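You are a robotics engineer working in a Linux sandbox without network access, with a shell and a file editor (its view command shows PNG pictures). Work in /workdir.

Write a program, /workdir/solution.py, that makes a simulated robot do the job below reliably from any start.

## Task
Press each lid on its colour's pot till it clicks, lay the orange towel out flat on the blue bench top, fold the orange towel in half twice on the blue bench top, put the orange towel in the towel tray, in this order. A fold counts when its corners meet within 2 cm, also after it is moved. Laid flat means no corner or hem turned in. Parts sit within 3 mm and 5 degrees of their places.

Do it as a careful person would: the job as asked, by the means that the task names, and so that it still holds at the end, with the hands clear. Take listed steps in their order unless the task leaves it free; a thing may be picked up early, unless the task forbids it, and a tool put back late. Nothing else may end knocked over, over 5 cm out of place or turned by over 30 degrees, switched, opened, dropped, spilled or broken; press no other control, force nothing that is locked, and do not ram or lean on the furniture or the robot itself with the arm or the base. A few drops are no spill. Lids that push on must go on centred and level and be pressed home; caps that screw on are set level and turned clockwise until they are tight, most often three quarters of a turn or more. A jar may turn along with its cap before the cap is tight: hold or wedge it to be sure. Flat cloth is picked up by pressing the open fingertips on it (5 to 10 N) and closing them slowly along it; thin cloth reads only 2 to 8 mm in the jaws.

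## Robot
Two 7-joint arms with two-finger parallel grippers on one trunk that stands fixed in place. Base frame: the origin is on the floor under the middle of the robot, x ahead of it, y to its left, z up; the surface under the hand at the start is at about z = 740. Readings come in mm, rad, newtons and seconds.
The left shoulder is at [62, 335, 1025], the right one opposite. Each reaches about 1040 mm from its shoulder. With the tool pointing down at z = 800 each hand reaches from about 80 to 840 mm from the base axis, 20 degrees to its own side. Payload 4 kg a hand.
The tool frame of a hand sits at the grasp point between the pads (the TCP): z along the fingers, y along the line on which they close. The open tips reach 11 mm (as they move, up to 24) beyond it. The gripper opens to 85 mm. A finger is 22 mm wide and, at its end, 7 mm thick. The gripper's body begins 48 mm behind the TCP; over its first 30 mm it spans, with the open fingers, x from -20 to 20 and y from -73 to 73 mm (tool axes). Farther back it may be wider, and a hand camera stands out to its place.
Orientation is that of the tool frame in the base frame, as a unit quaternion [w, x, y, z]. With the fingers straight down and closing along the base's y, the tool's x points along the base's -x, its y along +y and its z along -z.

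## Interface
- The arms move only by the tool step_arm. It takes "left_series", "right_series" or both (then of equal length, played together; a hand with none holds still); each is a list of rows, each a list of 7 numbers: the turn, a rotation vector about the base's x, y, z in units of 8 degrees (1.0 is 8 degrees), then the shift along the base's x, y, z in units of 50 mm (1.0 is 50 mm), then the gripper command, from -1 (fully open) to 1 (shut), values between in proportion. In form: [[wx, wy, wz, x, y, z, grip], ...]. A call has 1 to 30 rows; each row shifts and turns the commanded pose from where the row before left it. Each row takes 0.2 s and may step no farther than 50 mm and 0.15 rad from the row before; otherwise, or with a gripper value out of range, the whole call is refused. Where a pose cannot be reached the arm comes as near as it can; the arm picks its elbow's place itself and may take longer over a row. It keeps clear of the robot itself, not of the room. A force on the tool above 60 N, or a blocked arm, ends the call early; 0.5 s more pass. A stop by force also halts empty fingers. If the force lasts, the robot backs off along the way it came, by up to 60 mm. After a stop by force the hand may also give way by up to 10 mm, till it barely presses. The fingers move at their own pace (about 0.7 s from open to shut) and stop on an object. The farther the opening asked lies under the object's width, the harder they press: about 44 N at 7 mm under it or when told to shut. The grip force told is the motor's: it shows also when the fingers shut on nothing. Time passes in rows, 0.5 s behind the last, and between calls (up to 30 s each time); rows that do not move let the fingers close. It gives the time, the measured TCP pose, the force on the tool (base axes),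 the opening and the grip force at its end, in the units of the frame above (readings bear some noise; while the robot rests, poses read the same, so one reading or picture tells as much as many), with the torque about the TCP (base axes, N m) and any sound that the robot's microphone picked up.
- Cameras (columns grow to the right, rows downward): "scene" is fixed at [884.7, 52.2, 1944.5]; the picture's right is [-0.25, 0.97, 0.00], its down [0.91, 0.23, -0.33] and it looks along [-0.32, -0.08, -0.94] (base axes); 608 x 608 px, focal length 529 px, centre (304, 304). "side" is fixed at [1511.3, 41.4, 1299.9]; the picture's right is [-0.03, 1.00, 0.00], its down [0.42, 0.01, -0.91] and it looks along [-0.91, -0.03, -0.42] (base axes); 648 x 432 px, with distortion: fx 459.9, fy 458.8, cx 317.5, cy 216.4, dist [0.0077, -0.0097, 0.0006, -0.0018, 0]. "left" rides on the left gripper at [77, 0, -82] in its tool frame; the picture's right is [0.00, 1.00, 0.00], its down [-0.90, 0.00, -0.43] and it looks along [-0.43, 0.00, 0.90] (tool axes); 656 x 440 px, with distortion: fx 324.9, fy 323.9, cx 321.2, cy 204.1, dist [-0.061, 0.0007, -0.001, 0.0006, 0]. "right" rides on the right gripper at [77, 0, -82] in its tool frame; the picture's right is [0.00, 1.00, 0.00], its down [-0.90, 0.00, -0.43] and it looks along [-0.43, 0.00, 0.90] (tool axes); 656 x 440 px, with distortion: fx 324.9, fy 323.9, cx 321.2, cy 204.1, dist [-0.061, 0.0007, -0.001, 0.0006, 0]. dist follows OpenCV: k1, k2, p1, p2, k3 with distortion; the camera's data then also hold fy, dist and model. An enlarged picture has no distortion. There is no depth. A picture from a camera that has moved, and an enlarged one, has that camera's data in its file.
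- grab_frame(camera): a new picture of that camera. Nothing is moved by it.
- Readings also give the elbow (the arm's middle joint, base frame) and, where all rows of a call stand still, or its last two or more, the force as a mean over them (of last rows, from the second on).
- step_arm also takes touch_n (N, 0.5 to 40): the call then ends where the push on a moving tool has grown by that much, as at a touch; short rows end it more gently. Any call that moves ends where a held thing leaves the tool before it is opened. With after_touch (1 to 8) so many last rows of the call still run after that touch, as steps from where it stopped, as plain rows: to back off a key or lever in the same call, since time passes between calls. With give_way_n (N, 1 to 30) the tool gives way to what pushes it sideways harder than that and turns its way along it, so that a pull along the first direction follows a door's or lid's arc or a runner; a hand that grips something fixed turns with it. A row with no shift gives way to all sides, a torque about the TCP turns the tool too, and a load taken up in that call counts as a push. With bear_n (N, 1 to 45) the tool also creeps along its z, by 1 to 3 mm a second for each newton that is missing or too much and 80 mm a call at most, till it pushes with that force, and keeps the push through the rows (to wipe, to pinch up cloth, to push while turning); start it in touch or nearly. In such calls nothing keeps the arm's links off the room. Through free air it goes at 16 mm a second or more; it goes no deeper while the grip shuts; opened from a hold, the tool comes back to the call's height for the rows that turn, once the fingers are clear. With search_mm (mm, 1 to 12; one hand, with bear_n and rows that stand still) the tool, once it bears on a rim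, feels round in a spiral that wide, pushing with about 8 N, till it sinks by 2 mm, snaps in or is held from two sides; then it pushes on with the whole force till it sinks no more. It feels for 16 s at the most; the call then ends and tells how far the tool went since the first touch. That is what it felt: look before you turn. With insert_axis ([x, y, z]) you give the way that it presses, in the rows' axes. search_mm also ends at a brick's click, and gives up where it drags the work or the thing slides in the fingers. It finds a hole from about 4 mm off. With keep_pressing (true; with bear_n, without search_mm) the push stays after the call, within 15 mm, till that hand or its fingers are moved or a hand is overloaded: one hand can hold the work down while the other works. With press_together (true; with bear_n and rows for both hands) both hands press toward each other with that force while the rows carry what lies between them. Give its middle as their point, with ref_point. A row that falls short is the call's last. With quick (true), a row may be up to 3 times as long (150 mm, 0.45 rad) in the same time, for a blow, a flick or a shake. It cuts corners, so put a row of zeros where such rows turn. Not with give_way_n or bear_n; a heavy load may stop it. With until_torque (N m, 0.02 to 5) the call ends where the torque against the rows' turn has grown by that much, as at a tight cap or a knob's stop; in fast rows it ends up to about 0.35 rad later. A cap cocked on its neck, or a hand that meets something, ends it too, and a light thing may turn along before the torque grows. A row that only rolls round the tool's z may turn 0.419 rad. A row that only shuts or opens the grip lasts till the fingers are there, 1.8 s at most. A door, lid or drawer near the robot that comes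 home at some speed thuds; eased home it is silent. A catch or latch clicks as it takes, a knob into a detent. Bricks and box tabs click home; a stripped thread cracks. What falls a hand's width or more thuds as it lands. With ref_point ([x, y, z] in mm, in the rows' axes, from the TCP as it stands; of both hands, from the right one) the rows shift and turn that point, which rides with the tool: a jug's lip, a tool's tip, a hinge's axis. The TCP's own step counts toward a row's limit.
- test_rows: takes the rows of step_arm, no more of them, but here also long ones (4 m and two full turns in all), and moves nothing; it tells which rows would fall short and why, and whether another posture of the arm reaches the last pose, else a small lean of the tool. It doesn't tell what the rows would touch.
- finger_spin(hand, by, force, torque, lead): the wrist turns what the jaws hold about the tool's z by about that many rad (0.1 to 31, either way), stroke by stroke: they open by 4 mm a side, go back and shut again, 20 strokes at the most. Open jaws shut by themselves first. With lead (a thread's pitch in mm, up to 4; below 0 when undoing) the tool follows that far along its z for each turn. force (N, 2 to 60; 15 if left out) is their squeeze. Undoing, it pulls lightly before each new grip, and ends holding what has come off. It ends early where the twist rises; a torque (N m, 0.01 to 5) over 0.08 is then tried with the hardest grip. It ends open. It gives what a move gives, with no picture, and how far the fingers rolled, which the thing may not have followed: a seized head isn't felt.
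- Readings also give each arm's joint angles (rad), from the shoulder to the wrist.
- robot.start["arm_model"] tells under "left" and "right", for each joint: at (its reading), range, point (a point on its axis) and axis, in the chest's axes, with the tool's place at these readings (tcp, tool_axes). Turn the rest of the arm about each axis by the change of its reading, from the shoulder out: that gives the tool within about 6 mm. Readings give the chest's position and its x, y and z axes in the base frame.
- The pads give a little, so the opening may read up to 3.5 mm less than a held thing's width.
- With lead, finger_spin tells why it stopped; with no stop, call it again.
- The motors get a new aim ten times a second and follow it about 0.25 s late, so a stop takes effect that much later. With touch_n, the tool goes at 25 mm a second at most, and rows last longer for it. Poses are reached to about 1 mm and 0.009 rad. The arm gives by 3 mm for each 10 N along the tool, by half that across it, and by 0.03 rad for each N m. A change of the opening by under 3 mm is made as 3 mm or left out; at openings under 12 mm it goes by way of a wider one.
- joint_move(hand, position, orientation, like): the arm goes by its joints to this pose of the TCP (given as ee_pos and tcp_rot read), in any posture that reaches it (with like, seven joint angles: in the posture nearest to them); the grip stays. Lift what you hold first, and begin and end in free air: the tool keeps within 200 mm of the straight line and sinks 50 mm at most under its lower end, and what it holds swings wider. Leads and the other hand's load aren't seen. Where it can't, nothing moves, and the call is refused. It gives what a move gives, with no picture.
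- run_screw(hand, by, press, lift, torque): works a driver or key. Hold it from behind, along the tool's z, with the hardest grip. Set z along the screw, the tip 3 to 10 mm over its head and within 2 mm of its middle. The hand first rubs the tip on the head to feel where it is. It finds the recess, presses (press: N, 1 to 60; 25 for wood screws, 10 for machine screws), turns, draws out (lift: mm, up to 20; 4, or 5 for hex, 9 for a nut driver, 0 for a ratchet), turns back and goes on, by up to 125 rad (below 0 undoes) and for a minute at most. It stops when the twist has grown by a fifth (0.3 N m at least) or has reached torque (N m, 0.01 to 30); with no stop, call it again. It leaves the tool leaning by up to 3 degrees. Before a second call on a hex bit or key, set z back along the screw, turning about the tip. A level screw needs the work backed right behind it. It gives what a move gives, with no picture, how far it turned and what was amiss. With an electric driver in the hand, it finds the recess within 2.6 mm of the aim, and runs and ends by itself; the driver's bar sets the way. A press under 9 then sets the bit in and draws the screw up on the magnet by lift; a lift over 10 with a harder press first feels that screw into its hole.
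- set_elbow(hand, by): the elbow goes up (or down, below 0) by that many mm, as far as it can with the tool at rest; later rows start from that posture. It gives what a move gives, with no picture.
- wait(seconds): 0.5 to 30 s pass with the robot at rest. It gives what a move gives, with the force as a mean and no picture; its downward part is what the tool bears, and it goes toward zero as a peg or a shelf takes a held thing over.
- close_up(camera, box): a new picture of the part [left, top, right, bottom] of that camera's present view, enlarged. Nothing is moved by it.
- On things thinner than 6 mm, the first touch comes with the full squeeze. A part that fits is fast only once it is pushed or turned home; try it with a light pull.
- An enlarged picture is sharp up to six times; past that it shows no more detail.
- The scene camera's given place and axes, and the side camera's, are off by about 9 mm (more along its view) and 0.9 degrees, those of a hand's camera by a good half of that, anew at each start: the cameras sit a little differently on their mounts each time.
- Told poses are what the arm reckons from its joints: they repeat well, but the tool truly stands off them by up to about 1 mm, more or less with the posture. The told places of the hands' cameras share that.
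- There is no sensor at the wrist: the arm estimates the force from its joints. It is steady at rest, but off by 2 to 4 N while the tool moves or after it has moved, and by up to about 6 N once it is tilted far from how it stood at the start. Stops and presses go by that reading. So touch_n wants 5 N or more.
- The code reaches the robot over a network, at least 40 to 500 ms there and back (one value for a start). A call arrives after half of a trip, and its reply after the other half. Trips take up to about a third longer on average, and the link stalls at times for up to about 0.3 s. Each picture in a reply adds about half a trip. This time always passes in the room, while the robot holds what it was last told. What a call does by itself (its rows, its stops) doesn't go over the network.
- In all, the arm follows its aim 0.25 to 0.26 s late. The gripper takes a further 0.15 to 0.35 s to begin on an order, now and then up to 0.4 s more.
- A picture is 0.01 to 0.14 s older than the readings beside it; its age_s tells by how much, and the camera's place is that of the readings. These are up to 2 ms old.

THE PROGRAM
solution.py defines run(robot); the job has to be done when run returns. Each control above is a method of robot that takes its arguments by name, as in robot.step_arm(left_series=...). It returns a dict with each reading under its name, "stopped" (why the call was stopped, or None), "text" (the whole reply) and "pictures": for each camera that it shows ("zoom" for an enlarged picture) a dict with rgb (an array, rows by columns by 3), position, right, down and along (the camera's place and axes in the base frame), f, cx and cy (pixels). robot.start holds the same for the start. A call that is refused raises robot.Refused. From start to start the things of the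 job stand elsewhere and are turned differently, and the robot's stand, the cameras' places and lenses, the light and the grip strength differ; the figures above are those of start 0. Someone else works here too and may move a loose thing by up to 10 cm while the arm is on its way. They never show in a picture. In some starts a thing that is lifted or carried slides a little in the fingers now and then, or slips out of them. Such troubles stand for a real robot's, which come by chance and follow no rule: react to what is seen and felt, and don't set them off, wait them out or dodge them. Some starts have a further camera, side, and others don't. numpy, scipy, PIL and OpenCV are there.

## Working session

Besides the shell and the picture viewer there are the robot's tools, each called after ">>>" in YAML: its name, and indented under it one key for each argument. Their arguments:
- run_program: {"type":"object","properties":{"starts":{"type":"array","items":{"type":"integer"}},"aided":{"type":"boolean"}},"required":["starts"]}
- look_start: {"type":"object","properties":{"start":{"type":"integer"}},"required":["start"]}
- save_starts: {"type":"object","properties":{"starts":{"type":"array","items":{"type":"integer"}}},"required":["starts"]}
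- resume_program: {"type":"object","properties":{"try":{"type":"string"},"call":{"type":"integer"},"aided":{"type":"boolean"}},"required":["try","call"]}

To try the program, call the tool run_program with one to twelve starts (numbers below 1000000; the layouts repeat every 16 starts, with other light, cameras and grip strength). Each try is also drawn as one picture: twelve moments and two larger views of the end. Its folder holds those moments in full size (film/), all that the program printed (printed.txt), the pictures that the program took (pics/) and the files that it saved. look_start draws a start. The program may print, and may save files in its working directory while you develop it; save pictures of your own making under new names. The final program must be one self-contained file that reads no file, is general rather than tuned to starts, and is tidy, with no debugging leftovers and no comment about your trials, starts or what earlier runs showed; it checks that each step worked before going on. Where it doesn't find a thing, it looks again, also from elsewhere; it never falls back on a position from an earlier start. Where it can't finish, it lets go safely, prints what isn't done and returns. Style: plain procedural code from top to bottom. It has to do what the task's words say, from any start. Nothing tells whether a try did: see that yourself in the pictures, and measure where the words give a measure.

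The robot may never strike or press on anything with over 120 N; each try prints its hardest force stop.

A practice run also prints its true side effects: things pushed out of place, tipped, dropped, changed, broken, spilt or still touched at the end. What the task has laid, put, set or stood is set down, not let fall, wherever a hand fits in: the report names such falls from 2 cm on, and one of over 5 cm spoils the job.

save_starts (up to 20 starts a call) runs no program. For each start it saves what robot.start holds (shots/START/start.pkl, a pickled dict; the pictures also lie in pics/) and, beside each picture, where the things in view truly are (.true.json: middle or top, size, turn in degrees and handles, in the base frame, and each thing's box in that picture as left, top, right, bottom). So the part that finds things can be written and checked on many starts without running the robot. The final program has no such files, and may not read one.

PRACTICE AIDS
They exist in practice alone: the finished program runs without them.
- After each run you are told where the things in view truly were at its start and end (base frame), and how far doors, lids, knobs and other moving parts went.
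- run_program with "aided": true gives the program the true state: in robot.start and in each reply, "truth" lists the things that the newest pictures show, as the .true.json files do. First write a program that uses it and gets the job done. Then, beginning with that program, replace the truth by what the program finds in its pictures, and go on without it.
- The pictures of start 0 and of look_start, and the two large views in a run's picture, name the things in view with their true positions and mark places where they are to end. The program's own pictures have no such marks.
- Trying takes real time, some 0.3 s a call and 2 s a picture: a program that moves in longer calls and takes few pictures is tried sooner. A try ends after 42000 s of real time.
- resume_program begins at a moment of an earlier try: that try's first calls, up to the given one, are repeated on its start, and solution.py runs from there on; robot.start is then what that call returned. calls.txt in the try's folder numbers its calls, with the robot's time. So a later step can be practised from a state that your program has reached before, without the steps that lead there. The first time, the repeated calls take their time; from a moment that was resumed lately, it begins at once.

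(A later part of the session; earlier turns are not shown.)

```bash
cd /workdir && cat src/10_motion.py src/20_seeing.py src/35_bench.py
```

```text
"""Caps the four paint pots, then spreads the towel, folds it twice and lays it in the tray.

Lengths are in mm and angles in degrees, in the base frame. A pose of a hand is an array of seven:
the place of its TCP (3), the lean of its fingers toward x and y (2), its yaw and its opening.
"""
import cv2
import numpy as np
from scipy.optimize import least_squares
from scipy.spatial.transform import Rotation

HANDS = ("left", "right")
SIDE = {"left": 1, "right": -1}
OTHER = {"left": "right", "right": "left"}
SHOULDER = {"left": np.array([62.0, 335.0, 1025.0]), "right": np.array([62.0, -335.0, 1025.0])}
UPPER_ARM, FOREARM, HAND_LENGTH = 421.0, 314.0, 310.0
FINGERS_DOWN = np.diag([-1.0, 1.0, -1.0])
CAMERA_PLACE = np.array([77.0, 0.0, -82.0])
SIGHT_LINE = np.array([-0.391, 0.0, 0.921])   # through a hand camera's picture, a little above its middle
UP = np.array([0.0, 0.0, 1.0])
BENCH = 740.0
OPEN, FINGER_WIDTH = 85.0, 22.0

state = {}   # the robot, its latest reply, and what has been found out about the room
aim = {}     # the pose that each hand was last brought to
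mount = {}   # how each hand camera sits off its told place: a shift and a turn in tool axes


class Trouble(Exception):
    """The job cannot go on."""


# ---------------------------------------------------------------- geometry

def length(vector):
    return float(np.linalg.norm(vector))


def unit(vector):
    return np.asarray(vector, float) / max(length(vector), 1e-9)


def heading(angle):
    return np.array([np.cos(np.radians(angle)), np.sin(np.radians(angle))])


def left_of(direction):
    return np.array([-direction[1], direction[0]])


def angle_of(vector):
    return float(np.degrees(np.arctan2(vector[1], vector[0])))


def wrap(angle, period=360):
    return (angle + period / 2) % period - period / 2


def bearing(hand, place):
    """The direction from the hand's shoulder to a place."""
    return angle_of(np.asarray(place)[:2] - SHOULDER[hand][:2])


def pose(place, z, yaw, opening, lean=(0, 0)):
    return np.array([place[0], place[1], z, lean[0], lean[1], yaw, opening], float)


def shifted(old, shift=(0, 0, 0), opening=None):
    new = old.copy()
    new[:len(shift)] += shift
    if opening is not None:
        new[6] = opening
    return new


def tool_axes(at):
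    lean = Rotation.from_rotvec([at[4], -at[3], 0], degrees=True)
    return (lean * Rotation.from_euler("z", at[5], degrees=True)).as_matrix() @ FINGERS_DOWN


def tip_reach(opening):
    """How far the fingertips stand beyond the TCP."""
    return np.sqrt(57.15 ** 2 - (opening / 2 - 6) ** 2) - 32.85


def within_reach(hand, at):
    """Whether the arm gets there with its elbow up, neither stretched out nor too bent at the wrist."""
    fingers = tool_axes(at)[:, 2]
    wrist = at[:3] - HAND_LENGTH * fingers - SHOULDER[hand]
    far = length(wrist)
    if not 260 < far < 712:
        return False
    bend = np.arccos((FOREARM ** 2 + far ** 2 - UPPER_ARM ** 2) / (2 * FOREARM * far))
    rise = np.arctan2(wrist[2], length(wrist[:2])) - bend
    forearm = np.append(unit(wrist[:2]) * np.cos(rise), np.sin(rise))
    return forearm @ fingers > np.cos(np.radians(103))


def leant_out(hand, at):
    """The pose with its fingers leant away from the shoulder, or toward it, as far as reaching it takes."""
    outward = heading(bearing(hand, at))
    for lean in sorted(range(-30, 80, 2), key=abs):
        new = shifted(at, [0, 0, 0, *(lean * outward)])
        if within_reach(hand, new):
            return new
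    return at


# ---------------------------------------------------------------- motion

def reading(hand, name):
    return np.array(state["reply"][hand + "_" + name], float)


def measured_axes(hand):
    return Rotation.from_quat(np.roll(reading(hand, "tcp_rot"), -1)).as_matrix()


def adopt_measured_pose(hand):
    axes = measured_axes(hand)
    lean = unit(axes[:2, 2]) * np.degrees(np.arccos(np.clip(-axes[2, 2], -1, 1)))
    upright = Rotation.from_rotvec([-lean[1], lean[0], 0], degrees=True).as_matrix() @ axes
    yaw = aim[hand][5] + wrap(angle_of(-upright[:, 0]) - aim[hand][5])
    aim[hand] = np.array([*reading(hand, "ee_pos"), *lean, yaw, aim[hand][6]])


def row_between(old, new):
    turn = Rotation.from_matrix(tool_axes(new) @ tool_axes(old).T).as_rotvec(degrees=True)
    grip = np.clip(1 - 2 * new[6] / OPEN, -1, 1)
    return [round(float(value), 6) for value in (*(turn / 8), *((new[:3] - old[:3]) / 50), grip)]


def move(*legs, step=45.0, **options):
    """Moves through the legs and tells whether the end was reached.

    A leg is a dict of poses by hand. It may also set its own "step" a row, or its least number of "rows".
    """
    hands = [hand for hand in HANDS if any(hand in leg for leg in legs)]
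    track = [{hand: aim[hand] for hand in hands}]
    for leg in legs:
        start = track[-1]
        change = {hand: leg.get(hand, start[hand]) - start[hand] for hand in hands}
        rows = max(max(length(way[:3]) / leg.get("step", step), (length(way[3:5]) + abs(way[5])) / 8)
                   for way in change.values())
        rows = max(leg.get("rows", 1), int(np.ceil(rows - 1e-6)))
        for row in range(1, rows + 1):
            track.append({hand: shifted(start[hand], way[:6] * row / rows, start[hand][6] + way[6])
                          for hand, way in change.items()})
    for first in range(0, len(track) - 1, 30):
        part = track[first:first + 31]
        series = {hand + "_series": [row_between(old[hand], new[hand]) for old, new in zip(part, part[1:])]
                  for hand in hands}
        state["reply"] = state["robot"].step_arm(**series, **options)
        state["clicked"] |= any("heard" in line and ("snap" in line or "click" in line)
                                for line in state["reply"]["text"].splitlines())
        aim.update(part[-1])
        cut_short = bool(state["reply"]["stopped"]) or "out of reach" in state["reply"]["text"]
        if cut_short:
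            break
    for hand in HANDS:
        adopt_measured_pose(hand)
    return not cut_short


def set_opening(hands, opening):
    move({hand: shifted(aim[hand], opening=opening) for hand in hands})


def swing_to(hand, at):
    """Goes to a pose in free air by the joints, which also brings the elbow up."""
    posture = [-np.radians(bearing(hand, at)), 0.45, 0.0, 1.5, 0.0, 1.2, 0.0]
    orientation = np.roll(Rotation.from_matrix(tool_axes(at)).as_quat(), 1)
    try:
        state["reply"] = state["robot"].joint_move(
            hand=hand, position=at[:3].tolist(), orientation=orientation.tolist(), like=posture)
    except state["robot"].Refused:
        return False
    aim[hand] = shifted(at, opening=aim[hand][6])
    adopt_measured_pose(hand)
    return length(aim[hand][:3] - at[:3]) < 10


def raise_elbow(hand):
    try:
        state["reply"] = state["robot"].set_elbow(hand=hand, by=200)
    except state["robot"].Refused:
        pass


def travel(hand, to, height=870.0):
    """Takes an empty hand to a pose, crossing the bench at a safe height; tells whether it got there."""
    def raised(at):
        return leant_out(hand, shifted(at, [0, 0, max(0.0, height - at[2])]))

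    def cross():
        return move(*[{hand: raised(at)} for at in (aim[hand], to) if at[2] < height - 1], {hand: to})

    if cross():
        return True
    for arm in HANDS:
        raise_elbow(arm)
    if cross():
        return True
    move({hand: shifted(aim[hand], [0, 0, max(0.0, 930 - aim[hand][2])])})
    above = raised(shifted(to, [0, 0, max(0.0, 930 - to[2])]))
    return swing_to(hand, above) and move({hand: to})


def rest_pose(hand):
    place = SHOULDER[hand][:2] + [330, SIDE[hand] * 220]
    return pose(place, 1000, bearing(hand, place) + 180, OPEN)


def park(hand):
    if length(aim[hand][:3] - rest_pose(hand)[:3]) > 30:
        travel(hand, rest_pose(hand))


def take_over(robot):
    """Starts both arms off from their resting places with the elbows up."""
    state.clear()
    state.update(robot=robot, reply=robot.start, clicked=False, twist={})
    for hand in HANDS:
        aim[hand] = pose((0, 0), 0, 180, OPEN)
        mount[hand] = np.zeros(6)
        adopt_measured_pose(hand)
    for hand in HANDS:
        if not swing_to(hand, rest_pose(hand)):
            park(hand)


# ---------------------------------------------------------------- seeing

def view_pose(hand, target, distance, turn, slant):
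    """The pose whose camera looks at a point from that distance and slant, as far as the arm's reach lets it."""
    outward = bearing(hand, target)
    for extra in range(0, 60, 3):
        lean = (23 - slant) * heading(outward + turn) + extra * heading(outward)
        at = pose((0, 0), 0, outward + 180 + turn, OPEN, lean)
        at[:3] = target - tool_axes(at) @ (CAMERA_PLACE + distance * SIGHT_LINE)
        if within_reach(hand, at):
            break
    return at


def view_from(camera, shift=(0, 0, 0), turn=(0, 0, 0)):
    """A new picture, with the camera's told place and axes put right by a shift and a turn."""
    picture = state["robot"].grab_frame(camera=camera)["pictures"][camera]
    told_axes = np.column_stack([picture["right"], picture["down"], picture["along"]])
    smooth = cv2.GaussianBlur(picture["rgb"], (0, 0), 0.8).astype(np.float32) / 255
    return {
        "rgb": smooth, "hsv": cv2.cvtColor(smooth, cv2.COLOR_RGB2HSV),
        "place": np.array(picture["position"]) + shift, "axes": Rotation.from_rotvec(turn).as_matrix() @ told_axes,
        "lens": np.array([[picture["f"], 0, picture["cx"]],
                          [0, picture.get("fy", picture["f"]), picture["cy"]], [0, 0, 1]], float),
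        "distortion": np.array(picture.get("dist", np.zeros(5)), float)}


def snap(hand):
    move({hand: aim[hand]})
    tool = measured_axes(hand)
    return dict(view_from(hand, tool @ mount[hand][:3], tool @ mount[hand][3:]), tool=tool)


def look(hand, place, z, distance, turn=0.0, slant=0.0):
    travel(hand, view_pose(hand, np.array([place[0], place[1], z]), distance, turn, slant))
    return snap(hand)


def on_level(view, pixels, z):
    """Where the rays through these pixels meet the level z."""
    flat = cv2.undistortPoints(np.reshape(pixels, (-1, 1, 2)).astype(float), view["lens"], view["distortion"])
    rays = np.column_stack([flat[:, 0], np.ones(len(flat))]) @ view["axes"].T
    return view["place"][:2] + rays[:, :2] * (z - view["place"][2]) / np.minimum(rays[:, 2:], -0.05)


def to_pixels(view, points):
    local = (np.reshape(points, (-1, 3)) - view["place"]) @ view["axes"]
    flat = local[:, :2] / np.maximum(local[:, 2:], 1.0)
    square = np.minimum((flat ** 2).sum(1, keepdims=True), 3.0)
    k1, k2, p1, p2, k3 = view["distortion"]
    bent = flat * (1 + square * (k1 + square * (k2 + square * k3)) + 2 * flat @ [[p2], [p1]]) + square * [p2, p1]
    return bent * np.diag(view["lens"])[:2] + view["lens"][:2, 2]


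def sample(view, image, points):
    """The values of an image of this view at some points of the room."""
    columns, rows = np.round(to_pixels(view, points)).astype(int).T
    return image[rows.clip(0, image.shape[0] - 1), columns.clip(0, image.shape[1] - 1)]


def outlines(mask, least_area):
    found = cv2.findContours(mask.astype(np.uint8), cv2.RETR_EXTERNAL, cv2.CHAIN_APPROX_NONE)[0]
    return [outline[:, 0] for outline in found if cv2.contourArea(outline) > least_area]


def tinted(hsv, hue, spread, least_saturation):
    return (np.abs(wrap(hsv[..., 0] - hue)) < spread) & (hsv[..., 1] > least_saturation) & (hsv[..., 2] > 0.1)


def fit_circle(points):
    """Centre, radius and scatter of the circle through some points."""
    middle = points.mean(0)
    offsets = points - middle
    terms = np.column_stack([2 * offsets, np.ones(len(points))])
    centre = middle + np.linalg.lstsq(terms, (offsets ** 2).sum(1), rcond=None)[0][:2]
    radii = np.linalg.norm(points - centre, axis=1)
    return centre, radii.mean(), radii.std()


# ---------------------------------------------------------------- the free strip of bench

TRAY_RIM, TRAY_HALF = BENCH + 35, np.array([150.0, 120.0])
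RACK_HALF = np.array([152.0, 30.0])
PLAN_ORIGIN, PLAN_SHAPE = np.array([150, -650]), (900, 1400)


def disc_kernel(radius):
    return cv2.getStructuringElement(cv2.MORPH_ELLIPSE, (2 * radius + 1, 2 * radius + 1))


def look_down(hand, place, distance):
    """A view from straight above a place, its long side along x and the fingers out of the way."""
    park(OTHER[hand])
    target = place + [0, SIDE[hand] * distance / 10]
    return look(hand, target, BENCH, distance, -SIDE[hand] * 90 - bearing(hand, target))


def redrawn(view, z):
    """The level z of a view as seen from above at 1 mm a cell, rows along x and columns along y."""
    rows, columns = (size // 5 for size in PLAN_SHAPE)
    cells = np.stack(np.mgrid[:rows, :columns], -1) * 5 + 2 + PLAN_ORIGIN
    pixels = to_pixels(view, np.dstack([cells, np.full((rows, columns), z)])).reshape(rows, columns, 2)
    return cv2.remap(view["rgb"], cv2.resize(pixels.astype(np.float32), PLAN_SHAPE[::-1]), None, cv2.INTER_LINEAR)


def largest_outline(mask, least_area):
    """The places round the largest patch of a redrawn view."""
    return max(outlines(mask, least_area), key=cv2.contourArea, default=np.zeros((0, 2)))[:, ::-1] + 1.0 * PLAN_ORIGIN


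def box_round(points):
    """Centre, long axis (pointing ahead) and sizes of the smallest rectangle round some points."""
    centre, sizes, angle = cv2.minAreaRect(points.astype(np.float32))
    return np.array(centre), heading(wrap(angle + 90 * (sizes[0] < sizes[1]), 180)), np.sort(sizes)[::-1]


def tones(rgb):
    """How much bluer and how much lighter than the bench each cell is."""
    red, green, blue = np.moveaxis(np.log(rgb + 0.02), -1, 0)
    lit = rgb.max(-1) > 0.2
    bench = lit & (np.abs(blue - red - np.percentile((blue - red)[lit], 75)) < 0.08)
    return blue - red - np.median((blue - red)[bench]), green - np.median(green[bench])


def find_tray(spots):
    """Looks down on these spots till it has the white tray squarely below the camera."""
    for distance in (520, 440):
        for spot in spots:
            for _ in range(3):
                blueness, lightness = tones(redrawn(look_down("left", spot, distance), TRAY_RIM))
                white = (np.abs(blueness + 0.39) < 0.31) & (lightness > np.maximum(-0.05, 0.2 + blueness))
                outline = largest_outline(cv2.morphologyEx(white.astype(np.uint8), cv2.MORPH_OPEN, disc_kernel(1)), 15000)
                if len(outline) == 0:
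                    break
                centre, along, sizes = box_round(outline)
                note('tray', np.round(centre), round(angle_of(along)), np.round(sizes))  #dev
                if length(centre - spot) < 100 and np.abs(sizes - 2 * TRAY_HALF).max() < 14:
                    state["tray"] = (centre, along, TRAY_HALF)
                    return
                spot = centre
    raise Trouble("the tray was not found")


def find_near_edge():
    """Where the blue of the bench begins, coming from the robot."""
    for back in (60, 140, 0):
        spot = np.array([state["rack"][0][0] - back, state["middle"]])
        blueness, lightness = tones(redrawn(look_down("left", spot, 480), BENCH))
        column = int(spot[1] - PLAN_ORIGIN[1])
        blue = ((np.abs(blueness) < 0.14) & (lightness > -0.5))[:, column - 150:column + 50].mean(1) > 0.6
        first = np.argmax(np.convolve(blue, np.ones(12), "valid") == 12)
        if 0 < first < state["rack"][0][0] - RACK_HALF[0] - PLAN_ORIGIN[0] + 10:
            return float(PLAN_ORIGIN[0] + first)
    raise Trouble("the bench's edge was not found")


def tray_spots():
    return [state["rack"][0] + offset for offset in ((70, 660), (70, 900), (300, 660), (70, 420), (300, 900))]


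def find_free_strip():
    """Finds the strip between the pots' rack and the tray, and the bench's near edge."""
    pots = np.array(list(state["pots"].values()))
    state["rack"] = (pots.mean(0), np.linalg.svd(pots - pots.mean(0))[2][0], RACK_HALF)
    find_tray(tray_spots())
    bounds = [centre[1] + way * (half @ np.abs(along[::-1]))
              for (centre, along, half), way in ((state["rack"], 1), (state["tray"], -1))]
    state["middle"], state["half width"] = np.mean(bounds), np.ptp(bounds) / 2
    state["near"] = find_near_edge()
    note('strip', state['near'], np.round(bounds))  #dev


def strip_place(depth, aside=0.0):
    """A place on the free strip, that far in from the near edge."""
    return np.array([state["near"] + depth, state["middle"] + aside])


def outside(box, place):
    """How far a place is outside the rack or the tray; below 0 inside."""
    centre, along, half_sizes = state[box]
    beyond = np.abs([(place - centre) @ along, (place - centre) @ left_of(along)]) - half_sizes
    return length(np.maximum(beyond, 0)) + min(beyond.max(), 0)


def room_at(place):
    """How far a place is from the rack, the tray's walls and the near edge."""
    return min(place[0] - state["near"] + 12, outside("rack", place), abs(outside("tray", place) + 3) - 3)
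```

```bash
cd /workdir && cat src/40_towelsight.py src/50_handling.py
```

```text
# ---------------------------------------------------------------- seeing the towel

TOWEL_LENGTH, TOWEL_WIDTH = 426.0, 294.0


def plan_of(view, z=BENCH + 2):
    """Where a view shows orange, where cloth (stripes included) and where bare ground, and the towel's outline."""
    rgb = redrawn(view, z)
    hsv = cv2.cvtColor(rgb, cv2.COLOR_RGB2HSV)
    orange = tinted(hsv, 19, 10, 0.45)
    if orange.any():
        hue, saturation, brightness = np.median(hsv[orange], axis=0)
        orange = tinted(hsv, hue, 7, max(0.45, 0.68 * saturation)) & (hsv[..., 2] > 0.33 * brightness)
    orange = cv2.morphologyEx(orange.astype(np.uint8), cv2.MORPH_OPEN, disc_kernel(2))
    cloth = cv2.morphologyEx(orange, cv2.MORPH_CLOSE, disc_kernel(9))
    cloth = cv2.morphologyEx(cloth, cv2.MORPH_OPEN, disc_kernel(3))
    return {"orange": orange, "cloth": cloth, "bare": (cloth == 0) & (hsv[..., 2] > 0.25),
            "rgb": rgb,  #dev
            "outline": largest_outline(cloth, 2500)}


def share(plan, layer, places):
    """The part of some places at which a layer of the plan is set."""
    rows, columns = np.round(np.reshape(places, (-1, 2)) - PLAN_ORIGIN).astype(int).T
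    return plan[layer][rows.clip(0, PLAN_SHAPE[0] - 1), columns.clip(0, PLAN_SHAPE[1] - 1)].mean()


def patch(origin, first, first_steps, second, second_steps):
    return [origin + a * first + b * second for a in first_steps for b in second_steps]


def evenly_spaced(outline):
    closed = np.vstack([outline, outline[:1]])
    closed[1:-1] = (closed[:-2] + closed[1:-1] + closed[2:]) / 3
    run = np.append(0, np.cumsum(np.linalg.norm(np.diff(closed, axis=0), axis=1)))
    return np.column_stack([np.interp(np.arange(0, run[-1]), run, closed[:, axis]) for axis in (0, 1)])


def fit_line(points):
    """A point on the line, its direction from the first point to the last, and the scatter about it."""
    middle = points.mean(0)
    along, across = np.linalg.svd(points - middle, full_matrices=False)[2]
    return middle, along * np.sign(along @ (points[-1] - points[0])), np.std(points @ across)


def crossing(start, first, end, second):
    """Where the line from `start` along `first` meets that from `end` along `second`."""
    return start + first * np.linalg.solve(np.column_stack([first, -second]), end - start)[0]


def stripe_mismatch(plan, start, hem, side):
    """Near 0 where the cloth is plain along that hem and then shows one stripe running with it."""
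    profile = np.array([share(plan, "orange", patch(start, hem, range(7, 45, 2), side, [way])) for way in range(60)])
    stripe = 24 + np.argmin(profile[24:48])
    return profile[stripe] + 1 - profile[5:stripe - 10].mean()


def corners_of(plan):
    """The points that stick out of the towel's outline, those most like a corner of its own first.

    Each has its tip, the directions of its hem and side, and a flaw: under 1 for a corner that is square,
    has straight edges, lies clear on the bench and shows the first stripe along its hem.
    """
    if len(plan["outline"]) == 0:
        return []
    points = evenly_spaced(plan["outline"])
    before, after = np.roll(points, 28, 0), np.roll(points, -28, 0)
    bulge = np.linalg.norm(points - (before + after) / 2, axis=1)
    corners = []
    for index in np.argsort(-bulge):
        if bulge[index] < 9:
            break
        nearby = np.take(bulge, range(index - 20, index + 21), mode="wrap")
        if bulge[index] < nearby.max() or not share(plan, "cloth", (before[index] + after[index]) / 2):
            continue
        (start, first, wobble), (end, second, waver) = (
            fit_line(np.take(points, index + way * np.arange(7, 52), 0, mode="wrap")) for way in (1, -1))
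        skew = abs(np.degrees(np.arccos(np.clip(first @ second, -1, 1))) - 90)
        tip = points[index]
        if skew < 40:
            tip = crossing(start, first, end, second)
        mismatch, hem, side = min(((stripe_mismatch(plan, tip, hem, side), hem, side)
                                   for hem, side in ((first, second), (second, first))), key=lambda fit: fit[0])
        around = patch(tip, hem, range(0, 41, 8), side, [-8]) + patch(tip, side, range(0, 41, 8), hem, [-8])
        flaws = [skew / 20, max(wobble, waver) / 2.2, length(tip - points[index]) / 9, mismatch / 0.5,
                 (1 - share(plan, "bare", around)) / 0.4, 1.5 * (tip[0] < state["near"] + 6)]
        corners.append({"tip": tip if length(tip - points[index]) < 9 else points[index], "hem": hem, "side": side,
                        "inward": unit(hem + side), "flaw": max(flaws), "woven": max(flaws) < 1.3})
        corners[-1]['flaws'] = np.round(flaws, 2)  #dev
    return sorted(corners, key=lambda corner: corner["flaw"])


def hem_end(plan, corner):
    """Follows a hem from its corner along the outline; gives its other end, or None if too little of it is bare."""
    points = evenly_spaced(plan["outline"])
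    start = np.argmin(np.linalg.norm(points - corner["tip"], axis=1))
    track = max((np.take(points, start + way * np.arange(350), 0, mode="wrap") for way in (1, -1)),
                key=lambda track: (track[40] - track[0]) @ corner["hem"])
    for end in range(60, 330):
        back = unit(track[end - 55] - track[end])
        if unit(track[end] - track[end + 12]) @ back < np.cos(np.radians(40)):
            break
    sense = np.sign(left_of(corner["hem"]) @ corner["side"])
    stretches = [(track[way], unit(track[way + 50] - track[way])) for way in range(20, end - 80, 20)]
    striped = [stripe_mismatch(plan, place, hem, sense * left_of(hem)) < 0.5 for place, hem in stretches]
    tip, side = track[end + 4], -sense * left_of(back)
    if not 215 < length(tip - corner["tip"]) < TOWEL_WIDTH + 14 or np.mean(striped) < 0.8:
        return None
    return {"tip": tip, "hem": back, "side": side, "inward": unit(back + side), "flaw": 2.0, "woven": True}


def bare_hems(plan):
    """The hems that lie open to the hands, the best first, each as its clean corner and its other end."""
    corners = corners_of(plan)
    hems = []
    for corner in corners:
        end = hem_end(plan, corner) if corner["flaw"] < 1.2 else None
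        if end:
            match = [other for other in corners if length(other["tip"] - end["tip"]) < 16 and other["flaw"] < 1]
            hems.append((corner, match[0] if match and match[0]["hem"] @ end["hem"] > 0.8 else end))
    return sorted(hems, key=lambda hem: 20 * (hem[0]["flaw"] + hem[1]["flaw"]) - length(hem[0]["tip"] - hem[1]["tip"]))


def shape_of(plan):
    """The four-sided figure that the towel's edges make.

    It has a centre, a long axis, sizes and corners; `gaps` tells how far the cloth stays short of each corner,
    `ends` how much the lengths of facing edges differ, and `stray` how crooked the worst edge is.
    """
    points = evenly_spaced(plan["outline"])
    centre, along, sizes = box_round(points)
    edges = []
    for outward, half in zip((along, left_of(along), -along, -left_of(along)), np.tile(sizes / 2, 2)):
        ahead, aside = (points - centre) @ outward, (points - centre) @ left_of(outward)
        abreast = np.abs(aside) < 0.7 * (sizes.sum() / 2 - half)
        on_edge = abreast & (ahead > min(half / 2, ahead[abreast].max() - 10))
        edges.append(fit_line(points[on_edge][np.argsort(aside[on_edge])]))
    corners = np.array([crossing(*edge[:2], *following[:2]) for edge, following in zip(edges, edges[1:] + edges[:1])])
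    lengths = np.linalg.norm(corners - np.roll(corners, -1, 0), axis=1).reshape(2, 2)
    shape = {"centre": corners.mean(0), "along": unit(corners[0] - corners[1] + corners[3] - corners[2]),
             "sizes": lengths.mean(0), "ends": np.ptp(lengths, axis=0), "corners": corners,
             "gaps": np.linalg.norm(points - corners[:, None], axis=2).min(1), "stray": max(edge[2] for edge in edges)}
    note('shape', np.round(shape['centre']), round(angle_of(shape['along'])), *[np.round(shape[k], 1) for k in ('sizes', 'ends', 'gaps', 'stray')])  #dev
    return shape


def on_stripe(plan, place, across):
    """The place moved along `across` onto the middle of the stripe beside it."""
    ways = np.arange(-20, 21)
    pale = [1.001 - share(plan, "orange", patch(place, across, [way], left_of(across), range(-10, 11, 2)))
            for way in ways]
    return place + across * np.average(ways, weights=pale)


def edge_near(plan, place, inward, reach):
    """The place moved along `inward`, by `reach` at most, onto the edge of the cloth; as it is where none shows."""
    covered = [share(plan, "cloth", patch(place, inward, [way], left_of(inward), range(-8, 9, 2))) > 0.5
               for way in range(-reach, reach)]
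    return place + inward * (np.argmax(covered) - reach if np.argmax(covered) else 0)


def undisturbed(plan, close_plan):
    """Whether a closer look shows the towel where the plan has it."""
    roomy = {"cloth": cv2.dilate(plan["cloth"], disc_kernel(12))}
    note('undisturbed', len(close_plan['outline']) and round(share(roomy, 'cloth', close_plan['outline']), 3))  #dev
    return len(close_plan["outline"]) > 0 and share(roomy, "cloth", close_plan["outline"]) > 0.9


def hem_heights(shape):
    """How far the near hem stands up, every 5 mm from its right corner on: seen at a slant, it sticks out by as much."""
    along = shape["along"]
    corner = min(shape["corners"], key=lambda corner: corner @ (along + left_of(along)))
    park("left")
    plan = plan_of(look("right", corner, BENCH, 260, angle_of(along) - bearing("right", corner), 55))
    cells = (np.argwhere(plan["orange"]) + PLAN_ORIGIN - corner) @ np.column_stack([-along, left_of(along)])
    past, aside = cells[np.all(np.abs(cells - [12, 15]) < [37, 45], axis=1)].T
    aside = aside - np.min(aside[past < -5], initial=15)
    heights = np.array([np.max(past[np.abs(aside - way) <= 2.5], initial=-25) for way in range(-5, 40, 5)])
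    note('hem heights', np.round(heights))  #dev
    report('slant')  #dev
    return heights


def corner_is_curled(shape):
    heights = hem_heights(shape)
    return heights[:3].max() > heights[4:8].min() + 6.5


def overview(distance=520.0, expected=None, z=BENCH + 2):
    """A plan of the whole towel, wherever it lies."""
    spots = [strip_place(*spot) for spot in ((230, 0), (230, 200), (230, -200), (430, 0), (230, 400), (230, -400))]
    for spot in spots if expected is None else [expected] + spots:
        for _ in range(3):
            plan = plan_of(look_down("left" if spot[1] > -120 else "right", spot, distance), z)
            if len(plan["outline"]) == 0:
                break
            seen = (plan["outline"].min(0) + plan["outline"].max(0)) / 2
            if abs(seen[1] - spot[1]) < 35 and abs(seen[0] - spot[0]) < 120:
                break
            spot = seen
        if len(plan["outline"]):
            report('overview')  #dev
            return plan
    raise Trouble("the towel was not found")


# ---------------------------------------------------------------- handling the towel
#
# A grip is a place, the direction along which the fingers close there, and the direction in which the cloth is to
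# lead off toward the other hand. Cloth buckles best along its weave, so the fingers close along an edge if one shows.

PINCH_OPENING = 40.0
EASING = 14.0        # how far a new pinch is lifted before its thickness is read
FIRM_GRIP = 17.0     # newtons
HEM_INSET, SIDE_INSET = 28.0, 18.0   # how far in from the hem and from the side a corner is pinched


class Lost(Exception):
    """The towel is not held, or does not lie, as it should."""


def thickness(hand):
    return float(reading(hand, "gripper_width"))


def has_cloth(hand):
    return aim[hand][6] == 0 and thickness(hand) >= 0.8


def fingertips(hand):
    return aim[hand][:3] + tool_axes(aim[hand])[:, 2] * tip_reach(aim[hand][6])


def tips_pose(place, height, yaw, opening, lean):
    """The pose that has its fingertips over a place, their lowest edge that high above the bench."""
    at = pose(place, BENCH + height + 11 * np.sin(np.radians(length(lean))), yaw, opening, lean)
    return shifted(at, -tool_axes(at)[:, 2] * tip_reach(opening))


def level_pose(hand, place, height, yaw, opening, lean=(0, 0)):
    """A pose with both fingertips equally high, as near that yaw and lean as the reach allows."""
    outward = bearing(hand, place)
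    askew = wrap(yaw - outward, 180)
    for swivel in range(0, 91, 10):
        eased = np.sign(askew) * min(swivel, abs(askew))
        way = heading(outward + askew - eased)
        for tilt in sorted(range(-24, 25 + swivel // 3, 2), key=lambda tilt: abs(tilt - way @ lean)):
            at = tips_pose(place, height, yaw - eased, opening, tilt * way)
            if within_reach(hand, at) and within_reach(hand, shifted(at, [0, 0, 45])):
                return at
    raise Lost


def holding(hand, place, height, lead, lean=(0, 0)):
    """The pose that holds the pinched cloth over a place, leading off from the fingers along `lead`."""
    outward = bearing(hand, place)
    yaw = outward + 180 + np.clip(wrap(angle_of(lead) - state["twist"][hand] - outward - 180), -140, 140)
    for tilt in sorted(range(-30, 82, 2), key=abs):
        at = tips_pose(place, height, yaw, 0, lean + tilt * heading(outward))
        if within_reach(hand, at):
            break
    return at


def kept_apart(places, pose_for):
    """Poses over a place for each hand, leant apart as far as wrists and cameras need; a far hand leans least."""
    for lean in range(0, 32, 2):
        toward = {hand: unit(places.get(OTHER[hand], place) - place) for hand, place in places.items()}
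        poses = {hand: pose_for(hand, lean * min(1, 1 + way[0]) * way) for hand, way in toward.items()}
        wrists = [at[:3] - HAND_LENGTH * tool_axes(at)[:, 2] for at in poses.values()]
        cameras = [at[:3] + tool_axes(at) @ CAMERA_PLACE for at in poses.values()]
        if len(poses) == 1 or (length(wrists[0] - wrists[1]) > 240 and length(cameras[0] - cameras[1]) > 110):
            break
    return poses


def both_holding(middle, height, span, line=90.0):
    """Both hands either side of a place, `line` pointing from the right one to the left one."""
    places = {hand: middle + SIDE[hand] * heading(line) * span / 2 for hand in HANDS}
    return kept_apart(places, lambda hand, lean: holding(hand, places[hand], height, -SIDE[hand] * heading(line), lean))


def pinch_yaw(hand, place, closing, lead):
    """Of the two yaws that close the fingers along a direction, the one that leaves the wrist room to turn."""
    wanted = angle_of(lead) + 180 + 45 * SIDE[hand]
    middle = bearing(hand, place) + 180
    turn = wrap(wanted + wrap(angle_of(closing) + 90 - wanted, 180) - middle)
    return middle + (turn if abs(turn) <= 118 else wrap(turn + 180))


def pressing_poses(grips, opening):
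    """The poses that put the fingertips on the bench at these grips."""
    def pressing(hand, lean):
        return level_pose(hand, grips[hand][0], -2, pinch_yaw(hand, *grips[hand]), opening, lean)

    return kept_apart({hand: grip[0] for hand, grip in grips.items()}, pressing)


def hover(poses):
    for hand, at in sorted(poses.items()):
        arrived = travel(hand, shifted(at, [0, 0, 45]), height=at[2] + 90 * (length(aim[hand][:2] - at[:2]) > 30))
        if not arrived or length(reading(hand, "ft_force")) > 12:
            raise Lost


def touch_down(poses, pile):
    """Brings the hovering fingertips down on cloth that is at most `pile` high."""
    move({hand: shifted(at, [0, 0, pile + 6]) for hand, at in poses.items()}, step=20)
    move(poses, step=5, touch_n=6)


def finger_rows(hands, opening, pace, drift=None):
    """Legs that open or shut the fingers by `pace` a row, their tips level; each hand shifts by its drift meanwhile."""
    before = max(aim[hand][6] for hand in hands)
    legs = []
    for part in np.linspace(0, 1, round(abs(opening - before) / pace) + 1)[1:]:
        width = before + part * (opening - before)
        sink = tip_reach(before) - tip_reach(width)
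        # Rows that also shift a little do not wait for the fingers, which then move evenly.
        legs.append({hand: shifted(aim[hand], sink * tool_axes(aim[hand])[:, 2]
                                   + part * (drift or {}).get(hand, np.array([0.5, 0, 0])), width) for hand in hands})
    return legs


def work_fingers(hands, opening, force, drift=None):
    """Opens or shuts the fingers slowly while they press on the cloth."""
    move({"rows": 2}, *finger_rows(hands, opening, 5, drift), bear_n=force)


def tighten(hands, thickest):
    """Jaws that have come to rest on cloth without squeezing it flat do so once they are slackened and shut again."""
    for _ in range(3):
        slack = [hand for hand in hands
                 if thickness(hand) > (1 if reading(hand, "grasp_force") < FIRM_GRIP else thickest)]
        if slack:
            note('slack', [(hand, thickness(hand), float(reading(hand, 'grasp_force'))) for hand in slack])  #dev
            move(*[{"rows": rows, **{hand: shifted(aim[hand], [0, 0, rise], part * (thickness(hand) + 3)) for hand in slack}}
                   for rise, part, rows in ((-8, 0, 2), (-9, 1, 2), (-8, 0, 4), (0, 0, 2))])


def ease_up(grips, thickest=OPEN):
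    """Lifts new holds a little: the fingers only shut fully, and show what they have, once they are off the bench."""
    halfway, lifted = ({hand: shifted(aim[hand], [0, 0, part * EASING]) for hand in grips} for part in (0.5, 1))
    move(halfway, {"rows": 1}, lifted, {"rows": 1}, step=EASING / 4)
    tighten(grips, thickest)
    for hand, (place, closing, lead) in grips.items():
        state["twist"][hand] = angle_of(lead) - aim[hand][5]
        note('pinched', hand, np.round(place), 'w', thickness(hand), 'g', reading(hand, 'grasp_force'), 'lean', round(length(aim[hand][3:5])), 'twist', round(wrap(state['twist'][hand])))  #dev


def ease_down(hands):
    move({hand: shifted(aim[hand], [0, 0, -EASING]) for hand in hands}, step=EASING / 4)


def withdraw(hands):
    move({hand: shifted(aim[hand], -50 * tool_axes(aim[hand])[:, 2]) for hand in hands}, step=17)


def let_go(hands, opening=50.0):
    set_opening(hands, opening)
    withdraw(hands)


def pinch(grips, pile):
    """Presses the open fingertips on the cloth and closes them along it; tells whether each hand holds a fold."""
    poses = pressing_poses(grips, PINCH_OPENING)
    hover(poses)
    touch_down(poses, pile)
    empty = list(grips)
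    for last in (False, True):
        work_fingers(empty, 0, 9)
        ease_up({hand: grips[hand] for hand in empty})
        empty = [hand for hand in grips if thickness(hand) <= 1]
        if not empty:
            return True
        ease_down(grips if last else empty)
        work_fingers(grips if last else empty, PINCH_OPENING, 6)
    withdraw(grips)
    return False


def smooth_out(strokes, pile):
    """Sets two fingertips down at a place and spreads them: one holds the cloth, the other wipes it outward."""
    grips = {hand: (place + 6 * outward, outward, -outward) for hand, (place, outward) in strokes.items()}
    poses = pressing_poses(grips, 12)
    closing = {hand: heading(at[5] + 90) for hand, at in poses.items()}
    outward = {hand: way * np.sign(way @ strokes[hand][1]) for hand, way in closing.items()}
    hover(poses)
    touch_down({hand: shifted(at, [0, 0, 0, *(2 * outward[hand])]) for hand, at in poses.items()}, pile)
    work_fingers(strokes, 70, 7, {hand: np.append(29 * way, 0) for hand, way in outward.items()})
    withdraw(strokes)
    report('smoothed')  #dev


def fingers_fit(place, closing):
    reach = PINCH_OPENING / 2 + 14
    return all(room_at(point) > 3 for point in patch(place, closing, (-reach, 0, reach), left_of(closing), (-13, 13)))


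def corner_grip(corner, deep=False):
    """A grip at a point of the outline where the fingers have room, or None."""
    tip, hem, side, inward = (corner[part] for part in ("tip", "hem", "side", "inward"))
    grips = [(tip + depth * inward, heading(angle_of(inward) + turn), inward)
             for depth in (32, 44, 56) for turn in (0, 30, -30, 60, -60)]
    if corner["woven"] and deep:
        grips.insert(0, (tip + 60 * inward, side, inward))
    elif corner["woven"]:
        grips[:0] = [(tip + (SIDE_INSET + more) * hem + (HEM_INSET + further) * side, side, hem)
                     for more, further in ((0, 0), (12, 0), (0, 12))]
    return next((grip for grip in grips if fingers_fit(*grip[:2])), None)


def take_corner(hand, corner, deep=False):
    """Looks closely at a point of the outline and pinches it up; gives it as seen then, or None."""
    expected = corner["tip"]
    for _ in range(2):
        grip = corner_grip(corner, deep)
        if grip is None:
            return None
        turn = wrap(pinch_yaw(hand, *grip) - bearing(hand, grip[0]) - 180)
        plan = plan_of(look(hand, corner["tip"] + 10 * corner["inward"], BENCH, 250, np.clip(turn, -90, 90)))
        close = [seen for seen in corners_of(plan) if length(seen["tip"] - expected) < 45]
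        note('examine', hand, np.round(corner['tip']), [(np.round(c['tip']), c['flaws']) for c in close])  #dev
        if close and close[0]["flaw"] < max(1, corner["flaw"]):
            corner = close[0]
        elif close:
            corner = dict(corner, tip=nearest([seen["tip"] for seen in close], expected, 45))
        grip = corner_grip(corner, deep)
        if grip is None or not share(plan, "cloth", grip[0]):
            return None
        if pinch({hand: grip}, 14.0 if corner["flaw"] < 1 else 30.0):
            return corner
    return None


def carry(*legs, step=40.0):
    """Moves hands that hold the towel, and makes sure that they still do."""
    arrived = move(*legs, step=step)
    if not arrived or not all(has_cloth(hand) for hand in HANDS if any(hand in leg for leg in legs)):
        raise Lost


def held_line():
    """Middle, span and direction of the line from the right hand's fingertips to the left one's."""
    left, right = fingertips("left")[:2], fingertips("right")[:2]
    return (left + right) / 2, length(left - right), angle_of(left - right)


def hoist(to, height, span, line):
    """Lifts the towel with both hands till it hangs free, then takes it over a place."""
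    middle, _, start = held_line()
    turn = wrap(line - start)
    carry({hand: leant_out(hand, shifted(aim[hand], [0, 0, 20])) for hand in HANDS}, step=10)
    carry(*[both_holding(middle + part ** 2 * (to - middle), 20 + min(1, 1.6 * part) * (height - 20), span,
                         start + part * turn) for part in np.linspace(0, 1, 9)[1:]], step=32)


def tauten(middle, height, most):
    """Draws the hands apart till the cloth between them pulls; gives a span that keeps it nearly taut."""
    taut = not move(both_holding(middle, height, most), step=2.5, touch_n=8)
    span = held_line()[1] - 7 * taut
    note('taut', taut, round(span), reading('left', 'ft_force'), reading('right', 'ft_force'))  #dev
    return span


def laying_path(end, direction, hanging, last_height=5.0):
    """Places and heights for a hold that lets hanging cloth touch down trailing, and lays it out up to `end`."""
    stations = [(1.25 * hanging + 70, hanging + 7), (hanging + 10, hanging - 18), (hanging - 40, hanging - 38),
                (40, 28), (0, last_height)]
    return [(end - way * direction, height) for way, height in stations]


def put_down():
    """Lowers whatever the hands still hold onto the free strip of bench and lets go of it."""
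    holders = [hand for hand in HANDS if has_cloth(hand)]
    if len(holders) == 2:
        move(both_holding(strip_place(330), 330, min(held_line()[1], 240)))
    for hand in HANDS:
        if hand not in holders[:1] and length(aim[hand][:3] - rest_pose(hand)[:3]) > 30:
            let_go([hand])
            park(hand)
    for hand in holders[:1]:
        lead = (0, -SIDE[hand])
        move({hand: leant_out(hand, shifted(aim[hand], [0, 0, max(0.0, 930 - aim[hand][2])]))},
             {hand: holding(hand, strip_place(400), 420, lead)}, {hand: holding(hand, strip_place(130), 20, lead), "step": 30})
        let_go([hand])
```

```bash
cd /workdir && cat src/30_lids.py; cat dev/ed.py
```

```text
# ---------------------------------------------------------------- pots and lids

PAINTS = {"red": (1, 10, 0.42), "yellow": (50, 12, 0.55), "green": (110, 30, 0.35), "purple": (270, 28, 0.35)}
POT_TOP, PAINT_RADIUS = BENCH + 46, 17.9
LID_MIDDLE, LID_RADIUS = BENCH + 9, 24.5
LID_SINK = 6.2   # a lid that has come down this far from its pot's top sits over the rim all round
POT_SIDE_SPOTS = [(480, -420), (720, -420), (420, -620), (650, -620), (450, -220), (720, -220)]


def discs(view, colour, z, radius, tolerance):
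    """Centres of the round patches of a colour that would have about that radius at the level z."""
    mask = tinted(view["hsv"], *PAINTS[colour]).astype(np.uint8)
    centres = []
    for outline in outlines(cv2.morphologyEx(mask, cv2.MORPH_OPEN, np.ones((3, 3))), 120):
        centre, size, scatter = fit_circle(on_level(view, outline, z))
        if abs(size / radius - 1) < tolerance and scatter < 0.055 * radius:
            centres.append(centre)
    return centres


def ring(place, radius, z):
    return [np.append(place + radius * heading(angle), z) for angle in range(0, 360, 15)]


def open_pots(view, colour):
    """Centres of the patches of paint of a colour; the white rim round them tells them from lids."""
    def saturation(centre, radius):
        return np.median(sample(view, view["hsv"][..., 1], ring(centre, radius, POT_TOP)))

    return [centre for centre in discs(view, colour, POT_TOP, PAINT_RADIUS, 0.13)
            if saturation(centre, PAINT_RADIUS + 3) < 0.62 * saturation(centre, 5)]


def lid_at(view, colour, place):
    """Whether a lid's colour shows all round a place on the bench."""
    return sample(view, tinted(view["hsv"], *PAINTS[colour][:2], 0.2), ring(place, 17, BENCH + 12)).mean() > 0.8


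def nearest(places, to, within):
    close = [place for place in places if length(place - to) < within]
    return min(close, key=lambda place: length(place - to)) if close else None


def note_lids(view):
    """Remembers the lids that lie on the bench in this view; gives those seen."""
    seen = {}
    for colour in PAINTS:
        for centre in discs(view, colour, LID_MIDDLE, LID_RADIUS + 0.7, 0.09):
            if all(length(centre - pot) > 45 for pot in state["pots"].values()):
                seen[colour] = centre
    state["lids"].update(seen)
    return seen


def find_pots():
    pots = state["pots"]
    for turn in (0, 70, -70):
        for spot in POT_SIDE_SPOTS:
            view = look("right", spot, POT_TOP, 420, turn)
            for colour in PAINTS:
                for centre in open_pots(view, colour):
                    pots.setdefault(colour, centre)
            if len(pots) == len(PAINTS):
                return
    raise Trouble("not all pots were found")


def calibrate(hand, viewpoints):
    """Finds how a hand's camera sits on its mount by looking at the open pots from several sides.

    The right hand also measures where the pots stand; the left one takes their places as given.
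    """
    colours = list(PAINTS)
    pots = np.array([state["pots"][colour] for colour in colours])
    sightings = []
    for count, (offset, distance, turn) in enumerate(viewpoints, 1):
        view = look(hand, pots.mean(0) + offset, POT_TOP, distance, turn)
        for index, colour in enumerate(colours):
            centre = nearest(open_pots(view, colour), pots[index], 35)
            if centre is not None:
                sightings.append((index, view, np.append(centre, POT_TOP) - view["place"]))
        if count >= 5 and len(sightings) >= 16:
            break
    if len(sightings) < 6:
        raise Trouble(f"the {hand} camera does not see the pots")

    def misfit(guess):
        misses = [guess[:3] / 20, guess[3:6] * 40, guess[6:] * (0.001 if hand == "right" else 10)]
        for index, view, ray in sightings:
            place = view["place"] + view["tool"] @ guess[:3]
            ray = Rotation.from_rotvec(view["tool"] @ guess[3:6]).apply(ray)
            hit = place + ray * (POT_TOP - place[2]) / ray[2]
            misses.append(hit[:2] - pots[index] - guess[6:].reshape(-1, 2)[index])
        return np.concatenate(misses)

    best = least_squares(misfit, np.zeros(6 + pots.size), x_scale="jac", loss="soft_l1").x
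    note('calib', hand, len(sightings), np.round(best[:3], 1), np.round(np.degrees(best[3:6]), 2), 'rms', misfit(best)[14:].std().round(2), np.round(pots + best[6:].reshape(-1, 2), 1).tolist())  #dev
    mount[hand] = best[:6]
    state["pots"] = dict(zip(colours, pots + best[6:].reshape(-1, 2)))


def survey():
    state.update(pots={}, lids={})
    find_pots()
    calibrate("right", [((0, -70), 190, -90), ((0, 40), 260, -80), ((0, 0), 380, 0), ((0, -40), 230, 90),
                        ((0, 70), 190, 80), ((70, 0), 220, 40), ((-70, 0), 220, -40)])
    for spot in POT_SIDE_SPOTS[:2]:
        note_lids(look("right", spot, BENCH, 430))
    park("right")
    move({"right": shifted(aim["right"], [-100, -60, 0])})
    calibrate("left", [((0, 0), 330, 0), ((0, 20), 230, -50), ((0, 0), 280, 60), ((-40, 30), 200, 10),
                       ((60, 30), 260, -20), ((0, 60), 300, 30), ((-60, 0), 320, -60)])
    park("left")


def find_lid(colour):
    """Looks round until the lid is seen on the bench: where it lay last, then all over this side."""
    spots = [state["lids"].pop(colour)] if colour in state["lids"] else []
    for turn in (0, 70, -70):
        for spot in spots + POT_SIDE_SPOTS:
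            if colour in note_lids(look("right", spot, BENCH, 430, turn)):
                return
    raise Trouble(f"the {colour} lid was not found")


def lid_grip(colour):
    """The pose that takes a lid by its rim with the most room for the fingers.

    A far lid is reached by leaning about the closing line, which keeps it level between the pads.
    """
    lid = state["lids"][colour]
    pots = np.array(list(state["pots"].values()))
    middle, along = pots.mean(0), np.linalg.svd(pots - pots.mean(0))[2][0]
    rack = [(middle + along * way, 32, 42) for way in np.arange(-140, 141, 20)]
    others = [(place, LID_RADIUS, 42) for name, place in state["lids"].items() if name != colour]
    obstacles = rack + others + [(pot, LID_RADIUS + 8, 68) for pot in pots]
    choices = []
    for turn in range(-90, 91, 10):
        yaw = bearing("right", lid) + 180 + turn
        closing, across = heading(yaw + 90), heading(yaw + 180)
        room = min(length(np.maximum(np.abs([(place - lid) @ closing, (place - lid) @ across]) - [span, 11], 0))
                   - radius for place, radius, span in obstacles)
        for lean in range(0, 46, 3):
            at = pose(lid, BENCH + 2.5 + 11 * np.sin(np.radians(lean)), yaw, 64, lean * across)
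            at[:3] -= tool_axes(at)[:, 2] * tip_reach(2 * LID_RADIUS)
            if within_reach("right", at) and within_reach("right", shifted(at, [0, 0, 90])):
                choices.append((min(room, 15) - 0.3 * lean - 0.02 * abs(turn), at))
                break
    if not choices:
        raise Trouble(f"the {colour} lid is out of reach")
    return max(choices, key=lambda choice: choice[0])[1]


def holds_lid():
    return abs(reading("right", "gripper_width") - 2 * LID_RADIUS + 1) < 4


def pick_lid(colour):
    """Takes a lid off the bench; gives the pose it was taken in, or None."""
    if colour not in state["lids"]:
        find_lid(colour)
    for _ in range(4):
        expected = state["lids"][colour]
        travel("right", shifted(lid_grip(colour), [0, 0, 90], OPEN))
        if colour not in note_lids(snap("right")):
            if not any(colour in note_lids(look("right", expected, BENCH, 240, turn)) for turn in (60, -60)):
                find_lid(colour)
        if length(state["lids"][colour] - expected) > 15:
            continue
        grip = lid_grip(colour)
        note('lid', colour, np.round(state['lids'][colour], 1), np.round(grip, 1))  #dev
        travel("right", shifted(grip, [0, 0, 24]), height=grip[2] + 70)
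        if lid_at(snap("right"), colour, state["lids"][colour]):
            break
    else:
        return None
    move({"right": grip}, step=5, touch_n=7)
    if reading("right", "ee_pos")[2] < grip[2] + 4:
        set_opening(["right"], 0)
        if holds_lid():
            return grip
        set_opening(["right"], grip[6])
    move({"right": shifted(aim["right"], [0, 0, 90])})
    return None


def bring_lid(colour, grip):
    """Carries the held lid over its pot; gives the pose that has it level with the pot's top, or None."""
    lid, pot = state["lids"][colour], state["pots"][colour]
    turn = wrap(bearing("right", pot) - bearing("right", lid))
    spin = Rotation.from_euler("z", turn, degrees=True).as_matrix()[:2, :2]
    seat = pose(pot + spin @ (grip[:2] - lid), grip[2] + POT_TOP - BENCH, grip[5] + turn, 0, spin @ grip[3:5])
    lifted = shifted(aim["right"], [0, 0, POT_TOP - BENCH + 12])
    if not (move({"right": lifted}, {"right": shifted(seat, [*(45 * heading(seat[5])), 14])}, step=30) and holds_lid()):
        return None
    seen = nearest(open_pots(snap("right"), colour), pot, 120)
    note('pot', colour, np.round(pot, 1), seen)  #dev
    if seen is not None and length(seen - pot) > 3:
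        seat = shifted(seat, seen - pot)
        state["pots"][colour] = seen
    seat = shifted(seat, inject(colour))  #dev
    arrived = move({"right": shifted(seat, [0, 0, 12])}, {"right": shifted(seat, [0, 0, 3])}, step=15)
    return seat if arrived and holds_lid() else None


def seat_lid(seat):
    """Lowers the lid onto its pot, and feels round on the rim if need be; tells whether it sank over the rim."""
    if move({"right": shifted(seat, [0, 0, -13])}, step=2, touch_n=6):
        return False
    deep_enough = max(seat[2], aim["right"][2] - 0.5) - LID_SINK
    if aim["right"][2] > deep_enough and not state["clicked"]:
        move({"right": aim["right"], "rows": 2}, bear_n=10, search_mm=4, insert_axis=[0, 0, -1])
    note('seated', round(seat[2] - aim['right'][2], 1), np.round(aim['right'][:2] - seat[:2], 1))  #dev
    return state["clicked"] or (aim["right"][2] < deep_enough and length(aim["right"][:2] - seat[:2]) < 6)


def put_lid_back(grip):
    above, near, down = ({"right": shifted(grip, [0, 0, rise], 0)} for rise in (POT_TOP - BENCH + 16, 18, -3))
    move({"right": shifted(aim["right"], [0, 0, 20])}, above, near, step=25)
    move(down, step=3, touch_n=6)


def press_lid_home(colour):
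    """Presses the middle of a seated lid with the shut fingertips, harder and harder; tells whether it clicked."""
    pot = state["pots"][colour]
    on_top = pose(pot, POT_TOP + 5 + tip_reach(0), bearing("right", pot) + 180, 0)
    if not travel("right", shifted(on_top, [0, 0, 30]), height=on_top[2] + 30):
        return False
    set_opening(["right"], 0)
    move({"right": shifted(on_top, [0, 0, 8])}, step=15)
    move({"right": shifted(on_top, [0, 0, -3])}, step=3, touch_n=6)
    for _ in range(10):
        if state["clicked"] or reading("right", "ft_force")[2] > 47:
            break
        if not move({"right": shifted(aim["right"], [0, 0, -3])}, step=1.5):
            break
    move({"right": shifted(on_top, [0, 0, 60])})
    return state["clicked"]


def cap_pot(colour):
    """Puts a lid on its pot and presses it till it clicks; a lid that does not seat is set down and taken afresh."""
    for _ in range(6):
        grip = pick_lid(colour)
        if grip is None:
            continue
        seat = bring_lid(colour, grip)
        state["clicked"] = False
        seated = seat is not None and seat_lid(seat)
        if not seated and holds_lid():
            put_lid_back(grip)
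        set_opening(["right"], grip[6])
        move({"right": shifted(aim["right"], [0, 0, 45 if seated else 90])})
        if seated and (state["clicked"] or press_lid_home(colour) or press_lid_home(colour)):
            del state["lids"][colour]
            return
    raise Trouble(f"the {colour} lid did not click onto its pot")


def cap_pots():
    survey()
    for colour in PAINTS:
        cap_pot(colour)
    park("right")
def inject(colour):  #dev
    if not state.get('inject') or colour in state.setdefault('injected', []): return [0, 0]  #dev
    state['injected'].append(colour); way = state['inject'] * heading(np.random.default_rng().uniform(0, 360)); note('inject', np.round(way, 1)); return way  #dev
def sub(f,a,b):
    s=open('/workdir/src/'+f).read(); assert s.count(a)==1,(f,a,s.count(a)); open('/workdir/src/'+f,'w').write(s.replace(a,b))
```

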